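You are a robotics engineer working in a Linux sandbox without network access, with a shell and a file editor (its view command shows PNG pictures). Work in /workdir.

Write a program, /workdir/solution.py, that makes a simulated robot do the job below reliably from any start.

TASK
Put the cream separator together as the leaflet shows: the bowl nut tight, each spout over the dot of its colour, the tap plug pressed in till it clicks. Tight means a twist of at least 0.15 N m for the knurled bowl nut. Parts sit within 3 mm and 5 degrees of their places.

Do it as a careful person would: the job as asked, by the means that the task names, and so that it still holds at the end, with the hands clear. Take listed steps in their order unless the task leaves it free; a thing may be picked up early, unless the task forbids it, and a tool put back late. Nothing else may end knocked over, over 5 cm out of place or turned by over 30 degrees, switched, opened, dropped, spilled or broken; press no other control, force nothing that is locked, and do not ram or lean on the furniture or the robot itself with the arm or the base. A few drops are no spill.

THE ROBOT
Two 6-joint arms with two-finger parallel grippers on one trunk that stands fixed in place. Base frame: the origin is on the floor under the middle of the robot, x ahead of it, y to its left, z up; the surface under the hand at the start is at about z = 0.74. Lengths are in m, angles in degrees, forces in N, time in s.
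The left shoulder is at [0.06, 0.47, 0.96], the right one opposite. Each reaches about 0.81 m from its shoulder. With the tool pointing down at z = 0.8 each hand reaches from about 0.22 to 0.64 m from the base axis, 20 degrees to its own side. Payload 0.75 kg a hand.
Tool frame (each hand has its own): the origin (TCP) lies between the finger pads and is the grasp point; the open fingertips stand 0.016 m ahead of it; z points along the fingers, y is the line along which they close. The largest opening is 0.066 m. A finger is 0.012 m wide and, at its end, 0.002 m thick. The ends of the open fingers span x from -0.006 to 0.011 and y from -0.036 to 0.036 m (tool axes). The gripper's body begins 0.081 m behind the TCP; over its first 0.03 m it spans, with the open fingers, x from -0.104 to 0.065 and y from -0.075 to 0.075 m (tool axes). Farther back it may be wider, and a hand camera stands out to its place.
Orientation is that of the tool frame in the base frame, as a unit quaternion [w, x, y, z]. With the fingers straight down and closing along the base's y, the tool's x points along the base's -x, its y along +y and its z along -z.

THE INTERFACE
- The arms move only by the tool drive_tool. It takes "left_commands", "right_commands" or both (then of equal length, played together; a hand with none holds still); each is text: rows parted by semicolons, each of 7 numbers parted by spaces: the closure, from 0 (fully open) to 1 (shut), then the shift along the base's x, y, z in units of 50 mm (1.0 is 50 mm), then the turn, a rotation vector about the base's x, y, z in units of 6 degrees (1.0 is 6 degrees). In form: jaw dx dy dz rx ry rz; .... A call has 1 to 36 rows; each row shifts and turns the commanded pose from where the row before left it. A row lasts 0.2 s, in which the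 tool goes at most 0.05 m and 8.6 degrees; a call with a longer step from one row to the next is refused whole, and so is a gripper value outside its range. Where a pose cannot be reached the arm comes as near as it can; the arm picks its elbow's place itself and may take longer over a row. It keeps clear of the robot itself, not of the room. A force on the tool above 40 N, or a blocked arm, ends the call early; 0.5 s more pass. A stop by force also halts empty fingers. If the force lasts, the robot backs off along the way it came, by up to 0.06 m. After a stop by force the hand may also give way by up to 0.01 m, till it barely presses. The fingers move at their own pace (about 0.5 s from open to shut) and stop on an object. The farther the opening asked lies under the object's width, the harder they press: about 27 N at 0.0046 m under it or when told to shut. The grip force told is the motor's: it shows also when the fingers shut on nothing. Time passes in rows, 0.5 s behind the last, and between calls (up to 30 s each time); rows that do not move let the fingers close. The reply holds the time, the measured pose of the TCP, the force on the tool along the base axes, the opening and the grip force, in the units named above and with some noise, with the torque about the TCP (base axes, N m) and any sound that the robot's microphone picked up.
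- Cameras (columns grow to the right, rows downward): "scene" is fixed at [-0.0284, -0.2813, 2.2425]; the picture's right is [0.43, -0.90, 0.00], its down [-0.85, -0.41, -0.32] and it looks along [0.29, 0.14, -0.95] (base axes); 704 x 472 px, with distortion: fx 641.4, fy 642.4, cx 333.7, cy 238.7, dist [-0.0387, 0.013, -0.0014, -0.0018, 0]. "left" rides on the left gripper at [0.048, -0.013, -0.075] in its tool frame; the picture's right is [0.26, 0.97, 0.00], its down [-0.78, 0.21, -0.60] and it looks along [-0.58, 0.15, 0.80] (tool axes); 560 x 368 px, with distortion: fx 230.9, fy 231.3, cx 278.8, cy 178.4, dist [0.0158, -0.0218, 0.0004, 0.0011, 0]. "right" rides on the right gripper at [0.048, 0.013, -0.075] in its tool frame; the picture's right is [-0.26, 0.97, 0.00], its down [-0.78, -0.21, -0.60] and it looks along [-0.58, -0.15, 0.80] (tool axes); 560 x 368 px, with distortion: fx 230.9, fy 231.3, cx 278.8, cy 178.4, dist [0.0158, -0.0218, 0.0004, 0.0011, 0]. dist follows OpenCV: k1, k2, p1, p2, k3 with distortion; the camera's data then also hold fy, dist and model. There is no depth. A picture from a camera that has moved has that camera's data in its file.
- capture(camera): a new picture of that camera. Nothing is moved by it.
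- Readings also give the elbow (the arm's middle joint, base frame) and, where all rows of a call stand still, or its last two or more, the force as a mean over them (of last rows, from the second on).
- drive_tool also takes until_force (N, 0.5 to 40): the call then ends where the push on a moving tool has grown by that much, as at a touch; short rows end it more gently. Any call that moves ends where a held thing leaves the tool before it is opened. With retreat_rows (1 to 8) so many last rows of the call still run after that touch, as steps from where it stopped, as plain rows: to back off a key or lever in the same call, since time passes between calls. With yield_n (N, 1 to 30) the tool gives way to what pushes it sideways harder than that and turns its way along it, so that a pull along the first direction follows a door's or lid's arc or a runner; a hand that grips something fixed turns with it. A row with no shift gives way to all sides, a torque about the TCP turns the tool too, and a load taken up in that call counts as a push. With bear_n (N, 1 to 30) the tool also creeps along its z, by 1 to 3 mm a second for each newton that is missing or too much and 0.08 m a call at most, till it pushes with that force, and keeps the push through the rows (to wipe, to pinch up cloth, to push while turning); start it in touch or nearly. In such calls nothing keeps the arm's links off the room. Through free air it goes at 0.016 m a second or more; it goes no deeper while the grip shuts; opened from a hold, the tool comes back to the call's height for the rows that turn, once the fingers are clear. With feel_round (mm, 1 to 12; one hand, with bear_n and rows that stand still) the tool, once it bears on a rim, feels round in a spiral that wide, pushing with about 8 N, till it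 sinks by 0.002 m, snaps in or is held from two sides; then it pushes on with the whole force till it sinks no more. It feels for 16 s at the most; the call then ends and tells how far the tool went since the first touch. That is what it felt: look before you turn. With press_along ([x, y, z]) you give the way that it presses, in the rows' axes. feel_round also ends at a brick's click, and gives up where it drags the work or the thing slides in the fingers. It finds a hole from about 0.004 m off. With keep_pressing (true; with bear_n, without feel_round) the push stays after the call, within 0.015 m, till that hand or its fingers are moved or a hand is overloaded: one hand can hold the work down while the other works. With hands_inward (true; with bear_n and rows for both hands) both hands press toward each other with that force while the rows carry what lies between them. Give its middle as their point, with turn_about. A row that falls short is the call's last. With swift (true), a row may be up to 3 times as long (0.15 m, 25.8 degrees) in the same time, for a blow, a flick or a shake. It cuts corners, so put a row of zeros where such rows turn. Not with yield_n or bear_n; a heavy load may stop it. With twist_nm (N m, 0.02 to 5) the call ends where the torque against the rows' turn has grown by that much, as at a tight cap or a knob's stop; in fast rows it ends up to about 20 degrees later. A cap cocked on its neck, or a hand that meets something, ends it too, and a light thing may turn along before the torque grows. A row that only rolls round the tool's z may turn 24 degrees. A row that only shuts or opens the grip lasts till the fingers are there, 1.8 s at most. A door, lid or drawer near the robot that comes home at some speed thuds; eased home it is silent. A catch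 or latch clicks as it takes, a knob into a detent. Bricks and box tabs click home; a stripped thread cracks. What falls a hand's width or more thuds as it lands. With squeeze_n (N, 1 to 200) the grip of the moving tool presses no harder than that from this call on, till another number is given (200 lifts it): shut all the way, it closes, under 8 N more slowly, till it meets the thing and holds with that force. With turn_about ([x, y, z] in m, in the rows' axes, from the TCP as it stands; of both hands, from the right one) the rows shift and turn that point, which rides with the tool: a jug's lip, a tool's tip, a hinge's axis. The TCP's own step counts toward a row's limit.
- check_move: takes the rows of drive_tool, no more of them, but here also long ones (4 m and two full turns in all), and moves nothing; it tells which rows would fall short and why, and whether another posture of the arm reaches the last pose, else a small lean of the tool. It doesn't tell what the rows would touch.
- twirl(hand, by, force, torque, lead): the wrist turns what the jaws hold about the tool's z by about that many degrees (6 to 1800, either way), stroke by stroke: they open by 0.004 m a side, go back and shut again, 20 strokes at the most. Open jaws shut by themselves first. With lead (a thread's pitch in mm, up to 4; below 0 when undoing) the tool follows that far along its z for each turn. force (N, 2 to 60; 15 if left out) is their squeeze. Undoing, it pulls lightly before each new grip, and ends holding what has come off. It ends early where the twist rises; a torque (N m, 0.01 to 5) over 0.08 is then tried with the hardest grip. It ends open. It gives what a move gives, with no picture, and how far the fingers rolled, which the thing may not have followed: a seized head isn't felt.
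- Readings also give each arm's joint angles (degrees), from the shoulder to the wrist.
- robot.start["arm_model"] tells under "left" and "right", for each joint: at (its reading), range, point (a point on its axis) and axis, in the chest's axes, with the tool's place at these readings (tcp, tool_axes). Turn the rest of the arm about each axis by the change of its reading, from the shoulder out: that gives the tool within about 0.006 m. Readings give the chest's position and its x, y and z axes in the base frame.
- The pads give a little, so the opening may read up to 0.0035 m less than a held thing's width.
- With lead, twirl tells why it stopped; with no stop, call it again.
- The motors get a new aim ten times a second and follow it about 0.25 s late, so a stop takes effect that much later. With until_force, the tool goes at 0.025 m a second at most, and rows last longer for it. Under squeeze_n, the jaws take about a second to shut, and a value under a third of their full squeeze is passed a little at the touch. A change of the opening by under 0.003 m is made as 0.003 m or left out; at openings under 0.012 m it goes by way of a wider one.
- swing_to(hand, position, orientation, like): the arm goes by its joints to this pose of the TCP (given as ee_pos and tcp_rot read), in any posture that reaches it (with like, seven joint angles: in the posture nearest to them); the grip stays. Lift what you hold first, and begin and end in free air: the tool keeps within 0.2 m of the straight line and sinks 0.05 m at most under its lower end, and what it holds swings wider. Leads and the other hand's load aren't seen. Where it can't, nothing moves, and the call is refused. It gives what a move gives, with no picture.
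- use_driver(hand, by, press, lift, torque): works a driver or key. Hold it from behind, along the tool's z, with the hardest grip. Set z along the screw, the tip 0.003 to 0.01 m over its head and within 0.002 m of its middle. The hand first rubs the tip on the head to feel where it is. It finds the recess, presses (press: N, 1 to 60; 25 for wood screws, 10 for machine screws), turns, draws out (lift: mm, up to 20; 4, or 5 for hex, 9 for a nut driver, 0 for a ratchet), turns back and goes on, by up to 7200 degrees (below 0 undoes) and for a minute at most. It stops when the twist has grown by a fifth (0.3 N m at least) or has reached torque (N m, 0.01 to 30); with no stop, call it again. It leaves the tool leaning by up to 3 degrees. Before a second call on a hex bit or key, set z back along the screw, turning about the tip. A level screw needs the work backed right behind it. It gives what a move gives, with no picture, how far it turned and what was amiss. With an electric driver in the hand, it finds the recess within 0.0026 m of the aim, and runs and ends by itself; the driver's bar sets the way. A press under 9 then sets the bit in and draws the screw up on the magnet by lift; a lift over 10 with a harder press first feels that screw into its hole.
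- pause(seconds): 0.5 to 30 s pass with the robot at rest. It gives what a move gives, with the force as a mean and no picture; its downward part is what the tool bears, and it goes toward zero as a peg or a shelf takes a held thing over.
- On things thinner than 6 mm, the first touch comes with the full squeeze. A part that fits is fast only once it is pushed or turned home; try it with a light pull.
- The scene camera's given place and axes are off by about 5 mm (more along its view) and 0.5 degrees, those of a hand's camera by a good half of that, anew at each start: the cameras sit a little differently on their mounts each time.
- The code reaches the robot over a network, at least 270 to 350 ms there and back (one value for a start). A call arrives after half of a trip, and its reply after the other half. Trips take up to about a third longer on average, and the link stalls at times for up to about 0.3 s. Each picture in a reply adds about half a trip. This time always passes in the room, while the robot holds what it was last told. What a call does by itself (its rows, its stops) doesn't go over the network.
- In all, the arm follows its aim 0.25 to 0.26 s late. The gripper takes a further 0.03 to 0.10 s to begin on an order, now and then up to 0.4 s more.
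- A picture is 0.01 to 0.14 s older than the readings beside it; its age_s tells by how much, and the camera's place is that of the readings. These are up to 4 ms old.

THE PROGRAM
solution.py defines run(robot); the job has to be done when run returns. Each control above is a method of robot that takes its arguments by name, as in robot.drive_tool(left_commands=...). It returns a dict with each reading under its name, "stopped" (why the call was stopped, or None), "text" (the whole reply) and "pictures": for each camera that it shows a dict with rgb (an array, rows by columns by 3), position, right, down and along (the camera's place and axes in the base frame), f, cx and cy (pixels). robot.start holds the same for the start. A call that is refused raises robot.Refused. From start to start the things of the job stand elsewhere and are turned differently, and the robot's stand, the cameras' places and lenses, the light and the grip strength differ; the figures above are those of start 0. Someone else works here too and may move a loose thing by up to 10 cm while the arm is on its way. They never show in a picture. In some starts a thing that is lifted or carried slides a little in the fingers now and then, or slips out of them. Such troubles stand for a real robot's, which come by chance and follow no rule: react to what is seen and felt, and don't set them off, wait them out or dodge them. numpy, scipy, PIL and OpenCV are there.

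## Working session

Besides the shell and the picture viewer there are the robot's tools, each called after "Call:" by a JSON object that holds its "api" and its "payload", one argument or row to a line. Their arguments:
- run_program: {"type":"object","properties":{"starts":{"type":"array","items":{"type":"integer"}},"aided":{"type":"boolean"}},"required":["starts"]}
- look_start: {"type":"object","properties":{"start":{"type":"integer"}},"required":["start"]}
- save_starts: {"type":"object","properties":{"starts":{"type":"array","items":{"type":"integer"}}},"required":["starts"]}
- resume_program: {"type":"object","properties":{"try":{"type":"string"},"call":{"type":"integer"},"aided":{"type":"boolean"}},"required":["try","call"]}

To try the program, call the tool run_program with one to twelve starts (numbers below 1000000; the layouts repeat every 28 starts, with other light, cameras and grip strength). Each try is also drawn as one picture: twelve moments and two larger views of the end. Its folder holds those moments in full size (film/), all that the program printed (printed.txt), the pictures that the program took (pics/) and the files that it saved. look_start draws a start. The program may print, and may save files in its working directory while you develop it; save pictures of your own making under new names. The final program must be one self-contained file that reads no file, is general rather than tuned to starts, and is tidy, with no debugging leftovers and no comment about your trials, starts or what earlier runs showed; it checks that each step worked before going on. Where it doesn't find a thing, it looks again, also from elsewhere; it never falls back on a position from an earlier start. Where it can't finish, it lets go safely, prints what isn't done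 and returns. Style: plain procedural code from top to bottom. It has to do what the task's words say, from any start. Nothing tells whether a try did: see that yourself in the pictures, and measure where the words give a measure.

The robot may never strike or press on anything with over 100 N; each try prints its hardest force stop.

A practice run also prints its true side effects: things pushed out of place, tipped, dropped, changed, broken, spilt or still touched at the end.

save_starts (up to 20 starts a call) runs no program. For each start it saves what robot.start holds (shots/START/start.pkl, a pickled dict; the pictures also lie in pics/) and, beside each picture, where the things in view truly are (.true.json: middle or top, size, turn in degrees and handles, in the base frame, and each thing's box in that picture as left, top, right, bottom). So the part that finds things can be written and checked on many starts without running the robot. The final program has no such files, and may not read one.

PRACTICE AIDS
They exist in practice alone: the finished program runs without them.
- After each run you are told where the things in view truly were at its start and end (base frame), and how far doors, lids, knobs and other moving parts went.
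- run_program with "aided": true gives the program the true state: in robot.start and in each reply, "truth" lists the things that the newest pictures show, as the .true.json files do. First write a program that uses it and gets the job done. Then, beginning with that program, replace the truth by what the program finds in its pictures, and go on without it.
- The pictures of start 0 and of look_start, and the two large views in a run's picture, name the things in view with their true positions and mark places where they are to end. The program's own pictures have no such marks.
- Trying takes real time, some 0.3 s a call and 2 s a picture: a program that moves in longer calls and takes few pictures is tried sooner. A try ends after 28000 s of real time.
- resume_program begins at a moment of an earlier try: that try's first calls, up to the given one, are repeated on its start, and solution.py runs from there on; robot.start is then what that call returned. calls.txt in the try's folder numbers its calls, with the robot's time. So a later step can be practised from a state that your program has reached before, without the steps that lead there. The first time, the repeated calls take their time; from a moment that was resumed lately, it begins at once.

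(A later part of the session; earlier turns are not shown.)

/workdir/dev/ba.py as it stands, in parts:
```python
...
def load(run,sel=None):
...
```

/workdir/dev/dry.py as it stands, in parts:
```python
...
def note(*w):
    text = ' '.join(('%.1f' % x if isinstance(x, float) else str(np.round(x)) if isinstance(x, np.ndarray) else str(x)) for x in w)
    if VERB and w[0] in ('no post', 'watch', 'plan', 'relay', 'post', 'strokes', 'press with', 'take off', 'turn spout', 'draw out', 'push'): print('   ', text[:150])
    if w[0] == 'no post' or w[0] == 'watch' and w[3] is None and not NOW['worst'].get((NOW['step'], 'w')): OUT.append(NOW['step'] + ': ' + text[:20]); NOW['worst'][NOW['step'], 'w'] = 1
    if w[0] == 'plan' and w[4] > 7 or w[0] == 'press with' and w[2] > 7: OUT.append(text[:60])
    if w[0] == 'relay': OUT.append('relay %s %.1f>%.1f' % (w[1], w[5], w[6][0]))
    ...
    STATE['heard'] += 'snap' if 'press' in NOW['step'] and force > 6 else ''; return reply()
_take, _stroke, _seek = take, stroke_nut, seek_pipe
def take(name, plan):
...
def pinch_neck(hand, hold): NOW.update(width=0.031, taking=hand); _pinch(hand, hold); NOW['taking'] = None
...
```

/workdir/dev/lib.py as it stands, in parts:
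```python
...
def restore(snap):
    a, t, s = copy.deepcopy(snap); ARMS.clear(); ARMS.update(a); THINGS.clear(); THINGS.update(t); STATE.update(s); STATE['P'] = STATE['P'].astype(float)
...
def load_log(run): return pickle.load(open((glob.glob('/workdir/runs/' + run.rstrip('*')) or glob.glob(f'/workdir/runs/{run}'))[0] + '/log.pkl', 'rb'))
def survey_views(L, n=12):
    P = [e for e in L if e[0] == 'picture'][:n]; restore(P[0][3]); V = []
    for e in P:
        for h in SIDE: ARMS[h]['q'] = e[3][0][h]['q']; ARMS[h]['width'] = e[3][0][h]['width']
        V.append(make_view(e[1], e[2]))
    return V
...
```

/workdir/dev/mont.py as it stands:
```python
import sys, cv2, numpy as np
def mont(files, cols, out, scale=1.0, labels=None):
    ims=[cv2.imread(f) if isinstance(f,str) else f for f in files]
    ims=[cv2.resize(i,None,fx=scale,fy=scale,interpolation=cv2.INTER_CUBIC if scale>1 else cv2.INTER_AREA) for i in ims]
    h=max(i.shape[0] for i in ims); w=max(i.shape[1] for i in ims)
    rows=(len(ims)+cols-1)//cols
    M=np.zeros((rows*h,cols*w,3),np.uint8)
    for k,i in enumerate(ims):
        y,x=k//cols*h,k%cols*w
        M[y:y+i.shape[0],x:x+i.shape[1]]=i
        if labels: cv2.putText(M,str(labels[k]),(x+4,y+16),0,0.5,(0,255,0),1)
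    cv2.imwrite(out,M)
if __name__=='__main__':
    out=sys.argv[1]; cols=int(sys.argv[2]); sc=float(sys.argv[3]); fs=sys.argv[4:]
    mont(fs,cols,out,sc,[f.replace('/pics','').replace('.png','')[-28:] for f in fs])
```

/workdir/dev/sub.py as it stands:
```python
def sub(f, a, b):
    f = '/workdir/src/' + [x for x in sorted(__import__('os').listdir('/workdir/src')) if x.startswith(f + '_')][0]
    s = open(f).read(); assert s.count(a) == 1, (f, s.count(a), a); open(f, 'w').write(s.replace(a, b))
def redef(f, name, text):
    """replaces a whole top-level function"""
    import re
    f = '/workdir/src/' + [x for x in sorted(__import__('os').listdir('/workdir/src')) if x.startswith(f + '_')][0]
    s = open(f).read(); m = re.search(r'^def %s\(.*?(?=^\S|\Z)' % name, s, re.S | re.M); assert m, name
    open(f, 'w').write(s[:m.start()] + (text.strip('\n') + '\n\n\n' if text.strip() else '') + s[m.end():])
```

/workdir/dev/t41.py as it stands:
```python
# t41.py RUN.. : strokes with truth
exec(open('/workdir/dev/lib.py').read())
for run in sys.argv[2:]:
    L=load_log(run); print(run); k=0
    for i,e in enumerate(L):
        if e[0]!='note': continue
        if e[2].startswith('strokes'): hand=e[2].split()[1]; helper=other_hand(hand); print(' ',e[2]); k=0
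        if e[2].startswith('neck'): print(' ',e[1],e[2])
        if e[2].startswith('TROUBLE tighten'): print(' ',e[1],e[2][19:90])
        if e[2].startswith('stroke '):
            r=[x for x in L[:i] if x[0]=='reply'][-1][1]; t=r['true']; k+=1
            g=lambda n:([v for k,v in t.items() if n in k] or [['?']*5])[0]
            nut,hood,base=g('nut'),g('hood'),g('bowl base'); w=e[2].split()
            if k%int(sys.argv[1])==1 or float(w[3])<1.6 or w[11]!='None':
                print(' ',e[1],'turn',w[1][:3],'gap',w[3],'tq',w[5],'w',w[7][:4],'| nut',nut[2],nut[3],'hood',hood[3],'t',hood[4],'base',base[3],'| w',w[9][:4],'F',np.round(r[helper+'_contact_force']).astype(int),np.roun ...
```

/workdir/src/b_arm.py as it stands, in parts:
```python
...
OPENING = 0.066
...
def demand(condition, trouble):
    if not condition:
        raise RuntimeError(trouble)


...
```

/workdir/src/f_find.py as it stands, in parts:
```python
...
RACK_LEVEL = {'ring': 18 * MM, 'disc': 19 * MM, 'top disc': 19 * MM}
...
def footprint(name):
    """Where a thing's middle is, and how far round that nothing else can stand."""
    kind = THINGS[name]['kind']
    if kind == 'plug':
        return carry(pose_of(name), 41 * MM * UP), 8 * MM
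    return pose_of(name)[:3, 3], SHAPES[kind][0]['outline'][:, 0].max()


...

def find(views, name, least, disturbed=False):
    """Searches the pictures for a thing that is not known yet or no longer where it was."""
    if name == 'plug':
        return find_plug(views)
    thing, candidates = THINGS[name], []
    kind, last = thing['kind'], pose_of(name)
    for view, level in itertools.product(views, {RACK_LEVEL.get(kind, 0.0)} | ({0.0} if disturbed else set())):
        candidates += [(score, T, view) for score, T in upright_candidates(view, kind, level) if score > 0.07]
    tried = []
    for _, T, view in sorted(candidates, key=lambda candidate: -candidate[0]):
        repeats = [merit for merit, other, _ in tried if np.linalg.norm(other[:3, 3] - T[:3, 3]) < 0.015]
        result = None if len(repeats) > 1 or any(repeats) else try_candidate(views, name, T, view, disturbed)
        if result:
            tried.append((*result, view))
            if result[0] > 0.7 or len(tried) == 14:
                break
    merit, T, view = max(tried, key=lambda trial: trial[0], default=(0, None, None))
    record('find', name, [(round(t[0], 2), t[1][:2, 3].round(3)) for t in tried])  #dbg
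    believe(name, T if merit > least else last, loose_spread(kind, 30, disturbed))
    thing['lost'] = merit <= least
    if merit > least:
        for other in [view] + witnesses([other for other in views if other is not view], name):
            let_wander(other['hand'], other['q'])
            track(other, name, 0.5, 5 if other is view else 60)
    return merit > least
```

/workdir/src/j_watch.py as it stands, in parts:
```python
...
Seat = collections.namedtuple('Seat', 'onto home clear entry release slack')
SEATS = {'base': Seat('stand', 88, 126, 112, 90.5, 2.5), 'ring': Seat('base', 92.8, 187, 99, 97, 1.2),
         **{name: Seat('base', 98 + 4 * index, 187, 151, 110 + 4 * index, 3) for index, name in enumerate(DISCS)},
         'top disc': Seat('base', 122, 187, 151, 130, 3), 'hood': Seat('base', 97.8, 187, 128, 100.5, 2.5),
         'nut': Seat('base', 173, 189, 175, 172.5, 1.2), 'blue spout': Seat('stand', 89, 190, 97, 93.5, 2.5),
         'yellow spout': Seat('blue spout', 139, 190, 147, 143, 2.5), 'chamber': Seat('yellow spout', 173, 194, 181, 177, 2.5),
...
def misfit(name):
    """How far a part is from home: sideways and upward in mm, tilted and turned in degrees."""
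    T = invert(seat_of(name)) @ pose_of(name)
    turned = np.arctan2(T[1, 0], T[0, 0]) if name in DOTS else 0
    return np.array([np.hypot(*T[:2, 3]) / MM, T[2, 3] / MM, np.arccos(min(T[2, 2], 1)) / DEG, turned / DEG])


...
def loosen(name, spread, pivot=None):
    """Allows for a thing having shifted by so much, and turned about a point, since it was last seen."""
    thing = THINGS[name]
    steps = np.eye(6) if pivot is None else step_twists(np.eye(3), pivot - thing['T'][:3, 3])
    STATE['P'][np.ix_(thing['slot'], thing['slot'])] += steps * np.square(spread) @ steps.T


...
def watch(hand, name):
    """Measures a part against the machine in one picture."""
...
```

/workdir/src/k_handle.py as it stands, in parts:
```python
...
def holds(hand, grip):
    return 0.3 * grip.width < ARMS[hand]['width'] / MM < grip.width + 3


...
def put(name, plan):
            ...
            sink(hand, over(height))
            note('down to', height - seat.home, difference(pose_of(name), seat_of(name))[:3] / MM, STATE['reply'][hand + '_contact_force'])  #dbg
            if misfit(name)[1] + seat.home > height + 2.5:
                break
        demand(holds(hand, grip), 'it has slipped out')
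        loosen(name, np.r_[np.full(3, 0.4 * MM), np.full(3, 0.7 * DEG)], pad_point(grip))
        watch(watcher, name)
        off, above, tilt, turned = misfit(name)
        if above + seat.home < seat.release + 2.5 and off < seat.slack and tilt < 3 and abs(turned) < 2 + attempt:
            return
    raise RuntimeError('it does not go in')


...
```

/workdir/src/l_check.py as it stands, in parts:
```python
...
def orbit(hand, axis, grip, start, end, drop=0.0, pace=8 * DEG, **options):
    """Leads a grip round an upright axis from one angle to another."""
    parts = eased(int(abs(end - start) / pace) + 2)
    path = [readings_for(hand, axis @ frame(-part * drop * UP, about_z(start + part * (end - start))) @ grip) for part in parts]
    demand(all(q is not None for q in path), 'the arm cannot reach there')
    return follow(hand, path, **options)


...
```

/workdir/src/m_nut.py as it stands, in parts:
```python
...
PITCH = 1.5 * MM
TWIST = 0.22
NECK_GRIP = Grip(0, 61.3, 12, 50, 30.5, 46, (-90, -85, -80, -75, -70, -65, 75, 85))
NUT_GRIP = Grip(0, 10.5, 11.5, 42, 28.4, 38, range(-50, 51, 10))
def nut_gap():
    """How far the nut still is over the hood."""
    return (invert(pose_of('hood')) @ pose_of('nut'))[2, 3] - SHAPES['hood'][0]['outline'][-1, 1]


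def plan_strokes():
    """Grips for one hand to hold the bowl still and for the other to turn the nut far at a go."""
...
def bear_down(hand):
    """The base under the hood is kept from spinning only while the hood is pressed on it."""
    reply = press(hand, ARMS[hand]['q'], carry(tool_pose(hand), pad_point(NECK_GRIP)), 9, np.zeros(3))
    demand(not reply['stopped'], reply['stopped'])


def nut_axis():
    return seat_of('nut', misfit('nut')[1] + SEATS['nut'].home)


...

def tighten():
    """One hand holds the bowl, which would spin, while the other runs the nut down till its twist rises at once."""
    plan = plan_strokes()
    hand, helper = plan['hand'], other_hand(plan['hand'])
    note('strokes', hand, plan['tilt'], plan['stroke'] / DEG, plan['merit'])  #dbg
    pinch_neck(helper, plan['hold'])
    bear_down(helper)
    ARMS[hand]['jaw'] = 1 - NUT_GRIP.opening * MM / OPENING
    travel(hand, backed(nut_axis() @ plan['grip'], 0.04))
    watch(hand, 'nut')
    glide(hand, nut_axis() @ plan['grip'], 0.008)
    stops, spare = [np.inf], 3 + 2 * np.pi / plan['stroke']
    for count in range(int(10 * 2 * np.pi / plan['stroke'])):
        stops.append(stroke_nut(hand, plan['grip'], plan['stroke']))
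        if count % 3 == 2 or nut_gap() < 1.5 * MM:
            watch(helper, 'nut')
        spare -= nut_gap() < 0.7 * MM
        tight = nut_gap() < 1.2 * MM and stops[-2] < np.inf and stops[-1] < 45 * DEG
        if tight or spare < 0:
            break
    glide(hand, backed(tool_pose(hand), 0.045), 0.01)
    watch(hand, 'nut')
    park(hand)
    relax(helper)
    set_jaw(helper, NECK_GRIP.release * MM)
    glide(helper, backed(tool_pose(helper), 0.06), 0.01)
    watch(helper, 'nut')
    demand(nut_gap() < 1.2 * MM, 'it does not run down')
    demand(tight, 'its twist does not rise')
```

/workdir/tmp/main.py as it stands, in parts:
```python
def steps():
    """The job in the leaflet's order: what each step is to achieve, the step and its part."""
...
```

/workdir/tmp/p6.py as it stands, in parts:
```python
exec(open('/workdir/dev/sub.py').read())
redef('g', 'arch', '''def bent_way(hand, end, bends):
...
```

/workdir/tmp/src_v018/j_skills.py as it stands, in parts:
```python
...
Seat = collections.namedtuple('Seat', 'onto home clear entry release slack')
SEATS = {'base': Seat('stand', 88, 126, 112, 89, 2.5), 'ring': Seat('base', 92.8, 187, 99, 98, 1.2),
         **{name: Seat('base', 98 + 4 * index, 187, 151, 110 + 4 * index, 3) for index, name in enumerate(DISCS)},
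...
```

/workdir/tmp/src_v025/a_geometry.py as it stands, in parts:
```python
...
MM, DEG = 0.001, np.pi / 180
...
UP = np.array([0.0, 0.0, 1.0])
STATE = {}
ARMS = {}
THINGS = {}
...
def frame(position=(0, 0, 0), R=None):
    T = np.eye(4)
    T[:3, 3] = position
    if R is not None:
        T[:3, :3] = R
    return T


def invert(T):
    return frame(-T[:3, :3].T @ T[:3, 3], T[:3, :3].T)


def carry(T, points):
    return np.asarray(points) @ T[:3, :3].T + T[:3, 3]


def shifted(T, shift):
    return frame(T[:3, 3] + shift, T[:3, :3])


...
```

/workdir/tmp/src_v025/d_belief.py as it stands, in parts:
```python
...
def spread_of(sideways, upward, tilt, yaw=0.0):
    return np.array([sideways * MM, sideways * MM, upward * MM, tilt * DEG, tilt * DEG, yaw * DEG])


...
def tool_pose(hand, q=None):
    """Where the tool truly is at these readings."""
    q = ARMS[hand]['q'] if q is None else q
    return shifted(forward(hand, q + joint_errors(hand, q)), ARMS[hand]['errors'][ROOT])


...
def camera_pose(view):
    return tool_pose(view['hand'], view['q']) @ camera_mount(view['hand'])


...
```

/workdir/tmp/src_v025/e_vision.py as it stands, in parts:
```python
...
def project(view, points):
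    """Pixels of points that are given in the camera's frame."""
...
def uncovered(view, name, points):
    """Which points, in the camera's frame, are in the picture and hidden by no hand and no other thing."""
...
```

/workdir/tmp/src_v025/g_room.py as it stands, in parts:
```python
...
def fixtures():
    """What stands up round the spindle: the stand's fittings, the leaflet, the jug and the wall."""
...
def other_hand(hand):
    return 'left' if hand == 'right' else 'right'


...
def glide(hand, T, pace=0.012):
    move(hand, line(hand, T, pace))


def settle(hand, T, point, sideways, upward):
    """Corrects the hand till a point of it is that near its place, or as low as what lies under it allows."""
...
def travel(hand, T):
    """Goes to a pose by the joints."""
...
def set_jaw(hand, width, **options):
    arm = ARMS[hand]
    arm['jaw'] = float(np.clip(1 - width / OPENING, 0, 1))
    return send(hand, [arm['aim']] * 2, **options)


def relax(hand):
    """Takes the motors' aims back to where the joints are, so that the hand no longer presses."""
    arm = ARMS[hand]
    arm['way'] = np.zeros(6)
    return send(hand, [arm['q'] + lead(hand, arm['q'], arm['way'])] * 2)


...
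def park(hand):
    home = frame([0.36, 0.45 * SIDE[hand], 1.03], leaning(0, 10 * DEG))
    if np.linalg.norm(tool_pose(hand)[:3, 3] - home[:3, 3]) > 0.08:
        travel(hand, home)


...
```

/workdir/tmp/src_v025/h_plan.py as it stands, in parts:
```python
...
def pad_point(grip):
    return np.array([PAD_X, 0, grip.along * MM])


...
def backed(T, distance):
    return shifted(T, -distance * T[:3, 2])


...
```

```bash
cd /workdir; OMP_NUM_THREADS=1 python dev/t41.py 6 026_start2 026_start14 026_start20 | cut -c1-190
```

```text
026_start2
  strokes right (30, -90, 3.8, -0.3) 150.00 0.85
  133 neck 0.90 31.00 [-0.3 -0.1  0.5]
  141 turn 149 gap 9.02 tq 0.28 w 26.0 | nut 0.912 -53.0 hood -117.0 t 2 base -77.0 | w 31.1 F [ 2 -1 10] [-12 -19   0] 
  168 turn 149 gap 5.79 tq 0.28 w 26.0 | nut 0.909 173.0 hood -118.0 t 2 base -78.0 | w 31.1 F [1 0 9] [-14 -22  -2] 
  194 turn 149 gap 2.26 tq 0.22 w 26.0 | nut 0.905 37.0 hood -118.0 t 2 base -78.0 | w 31.1 F [ 2 -1 10] [-12 -21  -2] 
  203 turn 149 gap 1.13 tq 0.27 w 26.0 | nut 0.904 127.0 hood -118.0 t 2 base -79.0 | w 31.1 F [ 1  0 11] [-14 -21  -1] 
  208 turn 149 gap 0.54 tq 0.20 w 27.1 | nut 0.903 29.0 hood -121.0 t 2 base -82.0 | w 31.1 F [ 2 -1  9] [-13 -21  -1] 
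  213 turn 148 gap 0.41 tq -0.24 w 26.2 | nut 0.904 -47.0 hood 163.0 t 2 base -157.0 | w 0.00 F [0 1 0] [ 6 11  4] 22 (left hand): the held thi
  213 stopped in row 22 (left hand): the held thing left the tool; the comman
  strokes right (30, -90, 3.8, -0.3) 150.00 0.85
  229 neck 0.90 31.10 [-0.8  0.3 -0.4]
  239 turn 148 gap -0.03 tq 0.63 w 27.0 | nut 0.903 -43.0 hood 171.0 t 3 base -150.0 | w 31.2 F [ 6 -5 10] [-11 -20   0] 
  244 turn 34. gap 0.04 tq -0.06 w 0.00 | nut 0.904 -42.0 hood 171.0 t 3 base -150.0 | w 31.1 F [ 1 -2  0] [2 2 0] 6 (right hand): the held thi
  244 stopped in row 6 (right hand): the held thing left the tool; the comman
026_start14
  strokes right (20, -90, 3.9, 0.0) 135.00 0.84
  136 neck 0.50 30.60 [ 1.3 -1.4  0.2]
  143 turn 134 gap 8.69 tq -0.04 w 27.8 | nut 0.912 70.0 hood -156.0 t 2 base 95.0 | w 31.0 F [ 6 -5 12] [3 8 7] 
  170 turn 134 gap 6.57 tq 0.12 w 26.1 | nut 0.909 -37.0 hood -156.0 t 2 base 94.0 | w 31.3 F [ 5 -4 12] [-14 -20   1] 
  197 turn 134 gap 3.05 tq 0.11 w 26.1 | nut 0.905 -128.0 hood -156.0 t 2 base 94.0 | w 31.3 F [ 4 -4 12] [-13 -21   0] 
  210 turn 133 gap 1.45 tq 0.46 w 26.1 | nut 0.904 -170.0 hood -157.0 t 2 base 94.0 | w 31.3 F [ 4 -5 13] [-13 -21   0] 
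  215 turn 50. gap 0.74 tq 0.22 w 23.5 | nut 0.904 171.0 hood -157.0 t 3 base 93.0 | w 31.3 F [ 1 -3  0] [-11 -14   0] 9 (right hand): the torque g
  226 turn 58. gap 0.47 tq -0.04 w 0.00 | nut 0.903 171.0 hood -157.0 t 3 base 93.0 | w 31.3 F [ 1 -1  0] [-11 -14  -2] 11 (right hand): the force o
  226 stopped in row 11 (right hand): the force on the tool passed its limit 
  strokes left (20, -90, 3.7, 0.0) 135.00 0.90
  243 neck 0.80 30.80 [0.6 0.1 0.8]
  252 turn 58. gap -0.79 tq 0.16 w 22.0 | nut 0.904 145.0 hood -173.0 t 3 base 77.0 | w 30.2 F [ 1 -2  1] [ 1  2 -5] 11 (left hand): the force on
  252 stopped in row 11 (left hand): the force on the tool passed its limit a
026_start20
  strokes right (40, -90, 3.6, -0.4) 120.00 0.57
  121 neck 1.00 31.10 [-0.4 -0.6  0.9]
  128 turn 120 gap 9.21 tq 0.27 w 26.1 | nut 0.912 -81.0 hood 131.0 t 2 base 49.0 | w 31.5 F [2 2 8] [-10 -23  -2] 
  156 turn 120 gap 6.85 tq 0.22 w 26.1 | nut 0.909 -83.0 hood 130.0 t 2 base 48.0 | w 31.5 F [2 2 8] [-11 -23  -2] 
  182 turn 119 gap 4.23 tq 0.19 w 26.1 | nut 0.906 -83.0 hood 130.0 t 2 base 46.0 | w 31.5 F [2 1 8] [-14 -24  -1] 
  212 turn 118 gap 1.36 tq 0.69 w 26.2 | nut 0.903 -79.0 hood 121.0 t 2 base 37.0 | w 31.2 F [2 2 9] [-10 -23  -1] 
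  217 turn 70. gap 0.79 tq -0.05 w 0.00 | nut 0.903 -91.0 hood 121.0 t 2 base 37.0 | w 31.0 F [ 2 -1  0] [-1  0  0] 12 (right hand): the held th
  217 stopped in row 12 (right hand): the held thing left the tool; the comma
  strokes right (40, -90, 3.6, -0.4) 120.00 0.57
  233 neck 0.70 31.10 [-0.3  1.2 -0.8]
  241 turn 32. gap 0.73 tq -0.09 w 0.00 | nut 0.903 -91.0 hood 121.0 t 2 base 37.0 | w 31.0 F [ 2 -1  1] [-2 -2 -1] 5 (right hand): the held thi
  241 stopped in row 5 (right hand): the held thing left the tool; the comman
```

```bash
cd /workdir; cp -r src tmp/src_v026; cat > tmp/e1.py <<'E'
exec(open('/workdir/dev/sub.py').read())
sub('j', "'ring': Seat('base', 92.8, 187, 99, 97, 1.2)", "'ring': Seat('base', 92.8, 187, 99, 98, 1.2)")
sub('j', "'nut': Seat('base', 173, 189, 175, 172.5, 1.2)", "'nut': Seat('base', 173, 189, 177, 176.2, 1.1)")
sub('k', """        if above + seat.home < seat.release + 2.5 and off < seat.slack and tilt < 3 and abs(turned) < 2 + attempt:
""", """        fingers_free = name != 'ring' or above + seat.home > seat.release - 1.3
        if above + seat.home < seat.release + 2.5 and fingers_free and off < seat.slack and tilt < 3 and abs(turned) < 2 + attempt:
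""")
sub('f', '''def find(views, name, least, disturbed=False):
    """Searches the pictures for a thing that is not known yet or no longer where it was."""''', '''def find(views, name, least, disturbed=False):
    """Searches the pictures for a thing, or the newest of them for one that is not where it should be."""''')
sub('f', "itertools.product(views, {RACK_LEVEL", "itertools.product(views[-1:] if disturbed else views, {RACK_LEVEL")
sub('f', "len(repeats) > 1 or any(repeats)", "len(repeats) > 3 or any(repeats)")
sub('f', "len(tried) == 14", "len(tried) == 24")
redef('m', 'stroke_nut', '''def turn_grip(hand, axis, grip, start, end):
    """Leads the hand round the nut and down its thread. Tells the twist that the wrist then feels."""
    reply = orbit(hand, axis @ frame(PITCH * start / (2 * np.pi) * UP), grip, start, end, PITCH * (start - end) / (2 * np.pi), free=False)
    demand(not reply['stopped'], reply['stopped'])
    return -tool_pose(hand)[:3, 2] @ reply[hand + '_wrist_torque']


def stroke_nut(hand, grip, idle):
    """Grips the nut, turns it on and goes back; near the hood it goes by steps. Has the twist risen well over the idle one?"""
    axis, angle, tight = nut_axis(), 0, False
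    settle(hand, axis @ grip, pad_point(NUT_GRIP), 1.3 * MM, 1.2 * MM)
    set_jaw(hand, 0)
    demand(holds(hand, NUT_GRIP), 'the grip missed it')
    rises = []  #dbg
    for end, free_twist in idle if nut_gap() < 3.5 * MM else idle[-1:]:
        rise, angle = turn_grip(hand, axis, grip, angle, end) - free_twist, end
        rises.append(rise)  #dbg
        if rise > TWIST:
            rise, angle = turn_grip(hand, axis, grip, angle, end - 8 * DEG) - free_twist, end - 8 * DEG
            rises.append(rise)  #dbg
            tight = rise > TWIST
            if tight:
                break
    note('stroke', angle / DEG, 'gap', nut_gap() / MM, 'torque', rise, 'w', ARMS[hand]['width'] / MM, 'hold', ARMS[other_hand(hand)]['width'] / MM, ARMS[other_hand(hand)]['squeeze'], None, STATE['heard'], np.round(rises, 2).tolist())  #dbg
    set_jaw(hand, NUT_GRIP.release * MM)
    drop = np.clip(nut_gap(), 0, -PITCH * angle / (2 * np.pi))
    THINGS['nut']['T'] = shifted(THINGS['nut']['T'], -drop * UP)
    loosen('nut', spread_of(0.1, 0.3, 0.1))
    if not tight:
        back = orbit(hand, axis, grip, angle, 0, drop)
        demand(not back['stopped'], back['stopped'])
    return tight
''')
redef('m', 'tighten', '''def tighten():
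    """One hand holds the bowl, which would spin, while the other runs the nut down till its twist rises."""
    plan = plan_strokes()
    hand, helper, grip = plan['hand'], other_hand(plan['hand']), plan['grip']
    note('strokes', hand, plan['tilt'], plan['stroke'] / DEG, plan['merit'])  #dbg
    pinch_neck(helper, plan['hold'])
    bear_down(helper)
    ARMS[hand]['jaw'] = 1 - NUT_GRIP.opening * MM / OPENING
    travel(hand, backed(nut_axis() @ grip, 0.04))
    watch(hand, 'nut')
    angles, above = np.linspace(0, -plan['stroke'], int(plan['stroke'] / (21 * DEG)) + 2), shifted(nut_axis(), 0.012 * UP)
    glide(hand, above @ grip, 0.008)
    idle = [(end, turn_grip(hand, above, grip, start, end)) for start, end in zip(angles, angles[1:])]
    note('idle', np.round([twist for _, twist in idle], 2).tolist())  #dbg
    orbit(hand, above, grip, angles[-1], 0)
    glide(hand, nut_axis() @ grip, 0.008)
    spare = 2 + 2 * np.pi / plan['stroke']
    for count in range(int(10 * 2 * np.pi / plan['stroke'])):
        tight = stroke_nut(hand, grip, idle)
        if count % 3 == 2 or nut_gap() < 1.5 * MM:
            watch(helper, 'nut')
        spare -= nut_gap() < 0.3 * MM
        if tight or spare < 0:
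            break
    glide(hand, backed(tool_pose(hand), 0.045), 0.01)
    watch(hand, 'nut')
    park(hand)
    relax(helper)
    set_jaw(helper, NECK_GRIP.release * MM)
    glide(helper, backed(tool_pose(helper), 0.06), 0.01)
    watch(helper, 'nut')
    note('tight', tight, nut_gap() / MM, misfit('hood'))  #dbg
    demand(nut_gap() < 1.8 * MM, 'it does not run down')
    demand(tight, 'its twist does not rise')
''')
sub('m', "TWIST = 0.22", "TWIST = 0.2")
E
python tmp/e1.py; cat dev/sub.py; cat dev/dry.py; head -30 dev/t29.py dev/t30.py
```

```text
def sub(f, a, b):
    f = '/workdir/src/' + [x for x in sorted(__import__('os').listdir('/workdir/src')) if x.startswith(f + '_')][0]
    s = open(f).read(); assert s.count(a) == 1, (f, s.count(a), a); open(f, 'w').write(s.replace(a, b))
def redef(f, name, text):
    """replaces a whole top-level function"""
    import re
    f = '/workdir/src/' + [x for x in sorted(__import__('os').listdir('/workdir/src')) if x.startswith(f + '_')][0]
    s = open(f).read(); m = re.search(r'^def %s\(.*?(?=^\S|\Z)' % name, s, re.S | re.M); assert m, name
    open(f, 'w').write(s[:m.start()] + (text.strip('\n') + '\n\n\n' if text.strip() else '') + s[m.end():])
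# dry.py "n,n" [v] [cups] : the whole job with a perfect arm and stubbed vision
exec(open('/workdir/dev/lib.py').read())
import traceback; _grip()
OUT = []; NOW = {'step': '', 'width': 0.0, 'worst': {}}
VERB = 'v' in sys.argv
def reply():
    STATE['reply'] = {'stopped': None, 'time': 0, **{h + k: [0, 0, 0] for h in SIDE for k in ('_contact_force', '_wrist_torque')}}
    return dict(STATE['reply'])
def send(hand, aims, **o):
    CALLS[0] += 1
    a = ARMS[hand]; a['width'] = max(OPENING * (1 - a['jaw']), NOW['width'] if held_by(hand) or NOW.get('taking') == hand else 0); return reply()
def follow(hand, path, rest=1, free=True, **o):
    send(hand, []); a = ARMS[hand]
    skip = [NOW.get('name')] + (['hood', 'nut'] if 'tight' in NOW['step'] else [])
    room = min(gaps([tool_pose(hand, q) for q in path], hand_balls(a['width']), skip).min(), gaps([forearm_pose(hand, q) for q in path], FOREARM_BALLS).min())
    gap = arms_apart(hand, path, [ARMS[other_hand(hand)]['q']]).min()
    caller = [f.name for f in traceback.extract_stack() if f.name not in ('follow', 'move', 'glide', 'send')][-2:]
    if room < -1.5 * MM or gap < (0 if 'tight' in NOW['step'] else 8 * MM): OUT.append('%s: %s %s room %.0f apart %.0f' % (NOW['step'], hand[0], '>'.join(caller), room / MM, gap / MM))
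    a['q'] = path[-1].copy(); a['aim'] = path[-1].copy(); return reply()
def photograph(hand): CALLS[0] += 1; return blank_view(hand, ARMS[hand]['q'], ARMS[hand]['width'])
def fit_pose(view, name, edges=None, limit=60):
    T = predict(view, name)[0]
    if T[2, 3] < -0.1: return None
    p = visible_edges(view, THINGS[name]['kind'], T)[0]; free = uncovered(view, name, carry(T, p)); p = p[free]
    if len(p) < 12: return None
    return {'T': T, 'prior': T, 'quality': 0.8, 'surprise': 0, 'shown': free.mean(), 'count': len(p), 'outlying': np.ones((np.hypot(p[:, 0], p[:, 1]) > 0.065).sum())}
def absorb(*a): pass
def truth_of(*a): return ""
def hunt(view, name, *a): return track(view, name)
def track_neighbours(*a): pass
def view_machine(hand, skip=None): return dict(photograph(hand), fits=[])
def track_lying_plug(view): return track(view, 'plug')
def pipe_yaw(*a): return 0.0, 0.8
def record(*a): pass
def search(name, views=()): OUT.append(NOW['step'] + ': SEARCH ' + name); THINGS[name]['lost'] = False; return True
def note(*w):
    text = ' '.join(('%.1f' % x if isinstance(x, float) else str(np.round(x)) if isinstance(x, np.ndarray) else str(x)) for x in w)
    if VERB and w[0] in ('no post', 'watch', 'plan', 'relay', 'post', 'strokes', 'press with', 'take off', 'turn spout', 'draw out', 'push'): print('   ', text[:150])
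    if w[0] == 'no post' or w[0] == 'watch' and w[3] is None and not NOW['worst'].get((NOW['step'], 'w')): OUT.append(NOW['step'] + ': ' + text[:20]); NOW['worst'][NOW['step'], 'w'] = 1
    if w[0] == 'plan' and w[4] > 7 or w[0] == 'press with' and w[2] > 7: OUT.append(text[:60])
    if w[0] == 'relay': OUT.append('relay %s %.1f>%.1f' % (w[1], w[5], w[6][0]))
def press(hand, q, point, force, shift):
    STATE['heard'] += 'snap' if 'press' in NOW['step'] and force > 6 else ''; return reply()
_take, _stroke, _seek = take, stroke_nut, seek_pipe
def take(name, plan):
    NOW.update(name=name, width=plan['grip'].width * MM, taking=plan['hand'])
    try: _take(name, plan)
    finally: NOW['taking'] = None
def stroke_nut(hand, grip, stroke):
    THINGS['nut']['T'] = frame([0, 0, 0.164]); NOW.update(width=0.028, taking=hand); _stroke(hand, grip, stroke); NOW['taking'] = None; return 0.1
_pinch = pinch_neck
def pinch_neck(hand, hold): NOW.update(width=0.031, taking=hand); _pinch(hand, hold); NOW['taking'] = None
def seek_pipe(hands, name):
    ok = _seek(hands, name)
    if not ok: OUT.append(NOW['step'] + ': pipe unseen')
    return ok
def extra_turns():
    for name, angle in ('blue spout', 20), ('blue spout', -20), ('yellow spout', 15), ('yellow spout', -15):
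        NOW.update(step='turn %s %d' % (name[0], angle), name=name)
        THINGS[name]['T'] = invert(pose_of('stand')) @ seat_of(name) @ frame(R=about_z(angle * DEG))
        try: measure_spout(name); turn_spout(name, 0)
        except RuntimeError as e: OUT.append('%s: FAIL %s' % (NOW['step'], e))
        THINGS[name]['T'] = invert(pose_of('stand')) @ seat_of(name)
def extra_mend():
    for name in CUPS[:0:-1]: NOW['step'] = 'off ' + name; take_off(name)
def dry(n):
    restore(pickle.load(open('/workdir/tmp/snap_%d.pkl' % n, 'rb'))); STATE['heard'] = ''; OUT.clear(); CALLS[0] = 0; NOW['worst'] = {}; t = time.time()
    for a in ARMS.values(): a.update(borne=0, squeeze=0.0, jaw=0.0, width=OPENING, aim=a['q'].copy())
    for th in THINGS.values(): th.pop('origin', None)
    reply()
    if 'nut' in sys.argv:
        for name in list(SEATS)[2:9]: del SEATS[name]
    if 'cups' in sys.argv:
        for name in list(SEATS)[:11]:
            if name in ('base', 'hood', 'nut'): believe(name, invert(pose_of('stand')) @ seat_of(name), np.zeros(6), 'stand')
            else: del THINGS[name]
    todo = list(steps())[12 if 'cups' in sys.argv else 0:] + ([('turns', extra_turns, ()), ('mend', extra_mend, ())] if 'x' in sys.argv else [])
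    for aim, step, names in todo[:5] if 'nut' in sys.argv else todo:
        NOW.update(step=aim.replace('fit the ', '').replace(' the', '')[:12], name=names[0] if names else 'plug')
        if VERB: print(aim)
        try: step(*names)
        except RuntimeError as e:
            OUT.append('%s: FAIL %s in %s' % (NOW['step'], e, '>'.join(f.name for f in traceback.extract_tb(e.__traceback__)[1:-1])))
            pickle.dump(snapshot(), open('/workdir/tmp/fail_%d.pkl' % n, 'wb'))
            if not names: continue
            believe(names[0], invert(pose_of('stand')) @ seat_of(names[0]), np.zeros(6), 'stand')
            THINGS[names[0]].setdefault('origin', frame([0.3, -0.45, TABLE]))
            for h in SIDE: ARMS[h].update(q=readings_for(h, frame([0.36, 0.45 * SIDE[h], 1.03], leaning(0, 10 * DEG))), jaw=0.0)
    print(n, '(%d calls %.0fs)' % (CALLS[0], time.time() - t), ' | '.join(dict.fromkeys(OUT)), flush=True)
if __name__ == '__main__':
    for n in sys.argv[1].split(','): dry(int(n))
==> dev/t29.py <==
# top view of a layout with free spots
exec(open('/workdir/dev/lib.py').read())
ims=[]
for n in sys.argv[1].split(','):
    restore(pickle.load(open('/workdir/tmp/snap_%s.pkl'%n,'rb')))
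    S=0.55; im=np.full((int(620*S),int(1250*S),3),255,np.uint8)
    px=lambda p:(int((0.6-p[1])*1000*S),int((0.8-p[0])*1000*S))
    for back,half in furniture():
        T=invert(back); c=carry(T,np.array([[1,1,-1],[1,-1,-1],[-1,-1,-1],[-1,1,-1]])*half)
        cv2.polylines(im,[np.array([px(p) for p in c])],True,(150,150,150))
    for name in THINGS:
        if not known(name): continue
        T=pose_of(name)
        if name=='plug': cv2.line(im,px(T[:3,3]),px(carry(T,0.082*UP)),(0,0,255),3); cv2.circle(im,px(carry(T,0.073*UP)),6,(0,0,0),-1)
        else:
            cv2.circle(im,px(T[:3,3]),int(footprint(name)[1]*1000*S),(200,100,0),1); cv2.putText(im,name[:3],px(T[:3,3]+[0,0.02,0]),0,0.35,(0,0,0))
        if name in DOTS: cv2.line(im,px(T[:3,3]),px(carry(T,[0.117,0,0])),(200,100,0),2)
    for name in list(SEATS)[:11]: believe(name,invert(pose_of('stand'))@seat_of(name),np.zeros(6),'stand')
    for i,s in enumerate(free_spots('plug')): cv2.putText(im,str(i),px(s),0,0.45,(0,160,0))
    cv2.putText(im,n,(5,20),0,0.7,(0,0,0),2); ims.append(im)
mont(ims,2,'/workdir/tmp/m.png')

==> dev/t30.py <==
# why a plug cannot be picked: best room among reachable poses
exec(open('/workdir/dev/lib.py').read())
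for n in sys.argv[1].split(','):
    restore(pickle.load(open('/workdir/tmp/snap_%s.pkl'%n,'rb'))); start=pose_of('plug'); s=pose_of('stand')[:3,3]
    print('==',n,'tip',((start[:3,3]-s)*1000).round(),'head',((carry(start,.073*UP)-s)*1000).round())
    for name in list(SEATS)[:11]: believe(name,invert(pose_of('stand'))@seat_of(name),np.zeros(6),'stand')
    P=picking('plug',all_holds('plug'),start); print('  picks',[(h['hand'][0],h['grip'].height,h['tilt'],round(float(h['cost']),1)) for h in P[:4]])
    out=[]
    for h in all_holds('plug'):
        g=h['grip']
        for skew in [0,-20,20,-40,40,-55,55,-70,70] if g.height<60 else [0]:
            sw=frame(g.height*MM*UP,turn(skew*DEG*start[2,:3]))@frame(-g.height*MM*UP)
            for k,T in enumerate(h['poses']):
                W=start@sw@T
                if W[2,2]>0: continue
                c=max(posture_cost(readings_for(h['hand'],X)) for X in (W,backed(W,.05)))
                if c<np.inf:
                    B=hand_balls(g.opening*MM); st=[W,backed(W,.02),backed(W,.05),shifted(W,.005*UP)]
                    r=gaps(st,B,['plug']); 
                    if r.min()>-0.02: out.append((r.min(),c,h['hand'][0],g.height,h['tilt'],skew,round(np.arccos(-W[2,2])/DEG),round(np.arcsin(W[2,1])/DEG),r.argmin(),st[r.argmin()],B))
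    for o in sorted(out,key=lambda o:-o[0])[:5]:
        rb=[gaps([o[9]],b[None],['plug'])[0] for b in o[10]]
        print('  room %.1f post %.1f'%(o[0]*1000,o[1]),o[2:9],'ball',(o[10][np.argmin(rb)]*1000).round())
```

```bash
cd /workdir; export OMP_NUM_THREADS=1; python dev/t29.py 4,5,26,24; python dev/t30.py 4,5,26; cat dev/lib.py | head -60
```

```text
== 4 tip [259.  63.   6.] head [223. 126.  12.]
  picks []
== 5 tip [107.  74.  13.] head [40. 46. 19.]
  picks []
  room -8.9 post 1.4 ('r', 16, -90, 70, 16, -15, np.int64(3)) ball [ 54. -13. -79.  16.]
  room -9.0 post 1.5 ('r', 43, -100, 70, 21, -15, np.int64(0)) ball [ 54.  13. -79.  16.]
  room -9.0 post 1.1 ('r', 16, -60, -20, 29, -15, np.int64(0)) ball [ 10. -60. -79.  21.]
  room -10.4 post 0.6 ('r', 16, -50, 0, 54, -45, np.int64(1)) ball [ 54. -13. -79.  16.]
  room -12.0 post 0.7 ('r', 43, -60, 0, 49, -45, np.int64(3)) ball [ 54. -13. -79.  16.]
== 26 tip [159. -26.  15.] head [149. -98.  12.]
  picks []
  room -4.6 post 1.4 ('r', 73, 80, 0, 32, 30, np.int64(0)) ball [  1. -21.  14.   2.]
  room -4.6 post 1.6 ('r', 73, 60, 0, 43, 30, np.int64(0)) ball [  1. -21.  14.   2.]
  room -4.7 post 1.8 ('r', 73, 70, 0, 37, 30, np.int64(0)) ball [  1. -21.  14.   2.]
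  room -6.0 post 0.7 ('r', 43, 90, 70, 30, 30, np.int64(3)) ball [ 13. -32. -27.  12.]
  room -6.2 post 1.4 ('r', 73, -70, 0, 37, -30, np.int64(0)) ball [ 7. 22. 15.  2.]
import sys, glob, json, types
sys.path.insert(0, '/workdir/dev')
from mont import mont
for _f in sorted(glob.glob('/workdir/src/*.py')):
    exec(compile(open(_f).read(), _f, 'exec'))
    if 'a_geo' in _f: exec(open('/workdir/dev/dbg.py').read())
def restore(snap):
    a, t, s = copy.deepcopy(snap); ARMS.clear(); ARMS.update(a); THINGS.clear(); THINGS.update(t); STATE.update(s); STATE['P'] = STATE['P'].astype(float)
def draw(view, fits, scale=2, gamma=0.7, text=None):
    im = cv2.resize((255 * (view['rgb'][..., ::-1] / 255.) ** gamma).astype(np.uint8), None, fx=scale, fy=scale, interpolation=cv2.INTER_CUBIC)
    for f in fits:
        if f:
            for u, g in zip(*f['drawn']): cv2.circle(im, tuple(int(x) for x in np.rint((u + .5) * scale - .5)), 1, (0, 255, 0) if g > 0.4 else (255, 0, 255), -1)
    im = cv2.rotate(im, cv2.ROTATE_180)
    if text: cv2.putText(im, text, (6, 24), 0, 0.7, (0, 255, 255), 2)
    return im
KIND = {'bowl base': 'base', 'sealing ring': 'ring', 'cone disc': 'disc', 'brass top disc': 'top disc', 'bowl hood': 'hood', 'skim milk spout': 'blue spout', 'cream spout': 'yellow spout', 'float chamber': 'chamber', 'milk float': 'float', 'milk tank': 'tank', 'knurled bowl nut': 'nut', 'tap plug': 'plug', 'tap stand': 'holder'}
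def load_log(run): return pickle.load(open((glob.glob('/workdir/runs/' + run.rstrip('*')) or glob.glob(f'/workdir/runs/{run}'))[0] + '/log.pkl', 'rb'))
def survey_views(L, n=12):
    P = [e for e in L if e[0] == 'picture'][:n]; restore(P[0][3]); V = []
    for e in P:
        for h in SIDE: ARMS[h]['q'] = e[3][0][h]['q']; ARMS[h]['width'] = e[3][0][h]['width']
        V.append(make_view(e[1], e[2]))
    return V
def overlay(view, names=None, scale=2, text=None, gamma=0.7):
    fits = []
    for name in names or THINGS:
        if THINGS[name]['lost']: continue
        T = predict(view, name)[0]
        if T[2, 3] < -0.1 or np.linalg.norm(T[:3, 3]) > 0.6: continue
        p, t = visible_edges(view, THINGS[name]['kind'], T); p = p[uncovered(view, name, carry(T, p))]
        fits.append({'drawn': (project(view, carry(T, p)), np.ones(len(p)))})
    return draw(view, fits, scale, gamma, text)
def plot(xs, ys, cs=None, title='', size=(330, 220), ylim=None, ystep=0.5):
    im = np.full((size[1], size[0], 3), 255, np.uint8); xs = np.asarray(xs, float); ys = np.asarray(ys, float)
    lo, hi = ylim or (ys.min() - 1e-3, ys.max() + 1e-3)
    X = lambda x: int(30 + (x - xs.min()) / (np.ptp(xs) + 1e-9) * (size[0] - 36)); Y = lambda y: int(size[1] - 6 - (y - lo) / (hi - lo) * (size[1] - 26))
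    for g in np.arange(np.ceil(lo / ystep) * ystep, hi, ystep):
        cv2.line(im, (30, Y(g)), (size[0], Y(g)), (220, 220, 220)); cv2.putText(im, '%g' % round(g, 3), (0, Y(g) + 3), 0, 0.35, (0, 0, 0))
    for i, (x, y) in enumerate(zip(xs, ys)): cv2.circle(im, (X(x), Y(y)), 2, (0, 0, 0) if cs is None else cs[i], -1)
    cv2.putText(im, title, (32, 13), 0, 0.45, (0, 0, 0)); return im
def at_call(L, call):
    """Restores the state at a picture and gives its view and truth."""
    e = [e for e in L if e[0] == 'picture' and e[5] == call][0]
    restore(e[3]); STATE.setdefault('heard', '')
    for a in ARMS.values(): a.setdefault('borne', 0)
    t = e[4]
    return make_view(e[1], e[2]), e[1], (t['things'] if isinstance(t, dict) else t)
```

View /workdir/tmp/m.png

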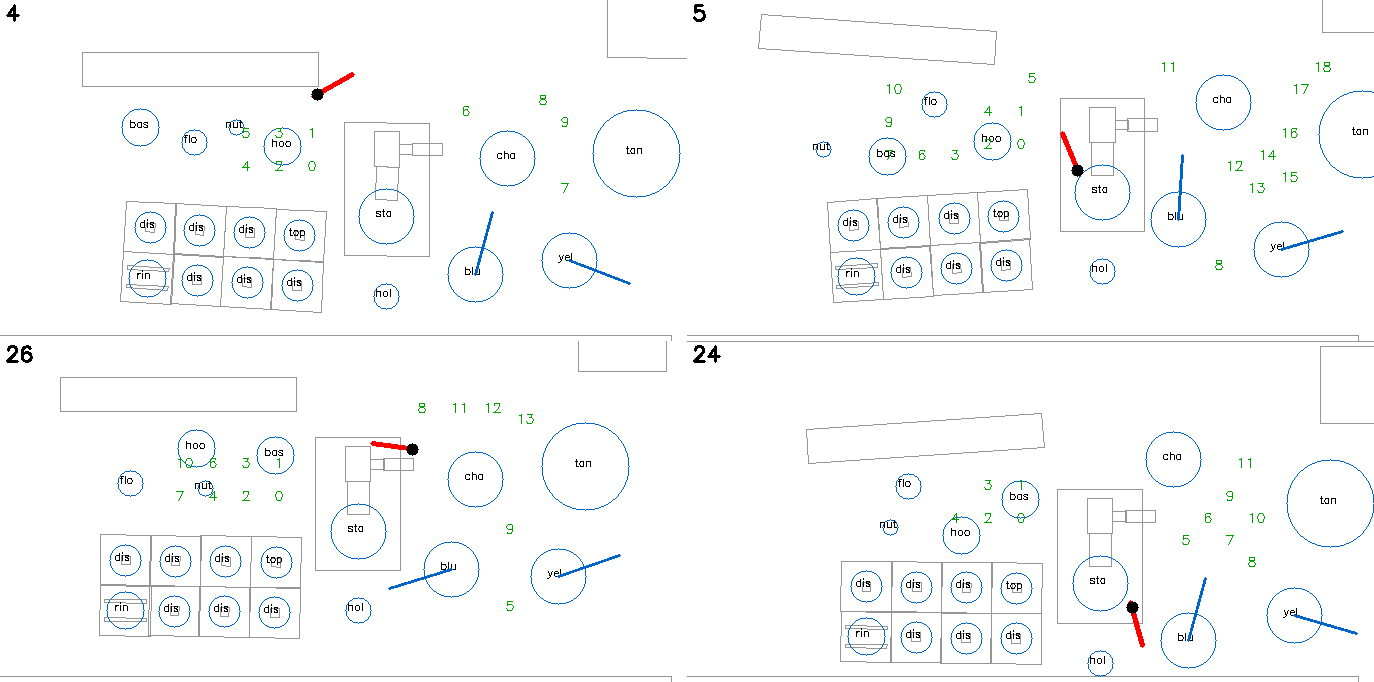

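```bash
cd /workdir; export OMP_NUM_THREADS=1; cat > dev/t44.py <<'E'
# survey pictures that show the plug best, with furniture wires
exec(open('/workdir/dev/lib.py').read())
ims=[]
for n,run in [a.split(':') for a in sys.argv[1:]]:
    V=survey_views(load_log(run))
    restore(pickle.load(open('/workdir/tmp/snap_%s.pkl'%n,'rb')))
    c=footprint('plug')[0]; S=[]
    for v in V:
        p=carry(invert(camera_pose(v)),c); at=project(v,p[None])[0]
        if p[2]>0 and 20<at[0]<540 and 20<at[1]<350 and uncovered(v,None,p[None])[0]: S.append((np.linalg.norm(p),len(S),v,at))
    for d,_,v,at in sorted(S)[:3]:
        k=4; im=cv2.resize((255*(v['rgb'][...,::-1]/255.)**0.7).astype(np.uint8),None,fx=k,fy=k,interpolation=cv2.INTER_CUBIC)
        for back,half in fixtures():
            T=invert(back)
            for a in itertools.product((1,-1),repeat=3):
                for i in range(3):
                    if a[i]==1:
                        b=list(a); b[i]=-1
                        P=carry(invert(camera_pose(v))@T,np.linspace(np.array(a)*half,np.array(b)*half,30)); P=P[P[:,2]>0.05]
                        for u in project(v,P):
                            if np.abs(u).max()<2000: cv2.circle(im,tuple(int(x) for x in (u+.5)*k),1,(0,255,0),-1)
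        im=cv2.copyMakeBorder(im,300,300,300,300,0); x,y=(at*k+300).astype(int)
        im=cv2.rotate(im[y-180:y+180,x-230:x+230],cv2.ROTATE_180); cv2.putText(im,n,(5,20),0,0.7,(0,255,255),2); ims.append(im)
    while len(ims)%3: ims.append(ims[-1]*0)
mont(ims,3,'/workdir/tmp/m.png')
E
python dev/t44.py 4:019_start4 5:025_start5 26:019_start26
```

```text
Traceback (most recent call last):
  File "/workdir/dev/t44.py", line 25, in <module>
    mont(ims,3,'/workdir/tmp/m.png')
    ~~~~^^^^^^^^^^^^^^^^^^^^^^^^^^^^
  File "/workdir/dev/mont.py", line 5, in mont
    h=max(i.shape[0] for i in ims); w=max(i.shape[1] for i in ims)
ValueError: max() iterable argument is empty
```

View /workdir/tmp/m.png

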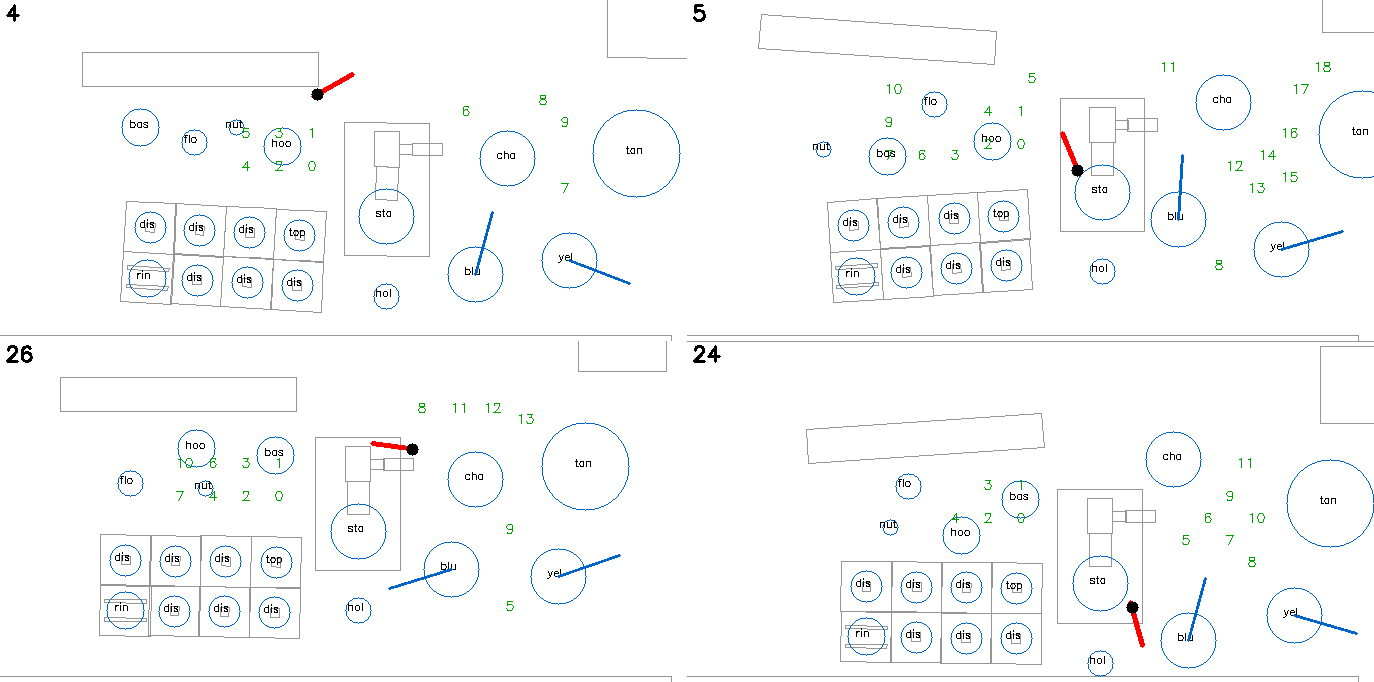

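```bash
cd /workdir; export OMP_NUM_THREADS=1; sed -i "s/uncovered(v,None,p\[None\])\[0\]/uncovered(v,'plug',p[None])[0]/" dev/t44.py; python dev/t44.py 4:019_start4 5:025_start5 26:019_start26
```

```text
(no output)
```

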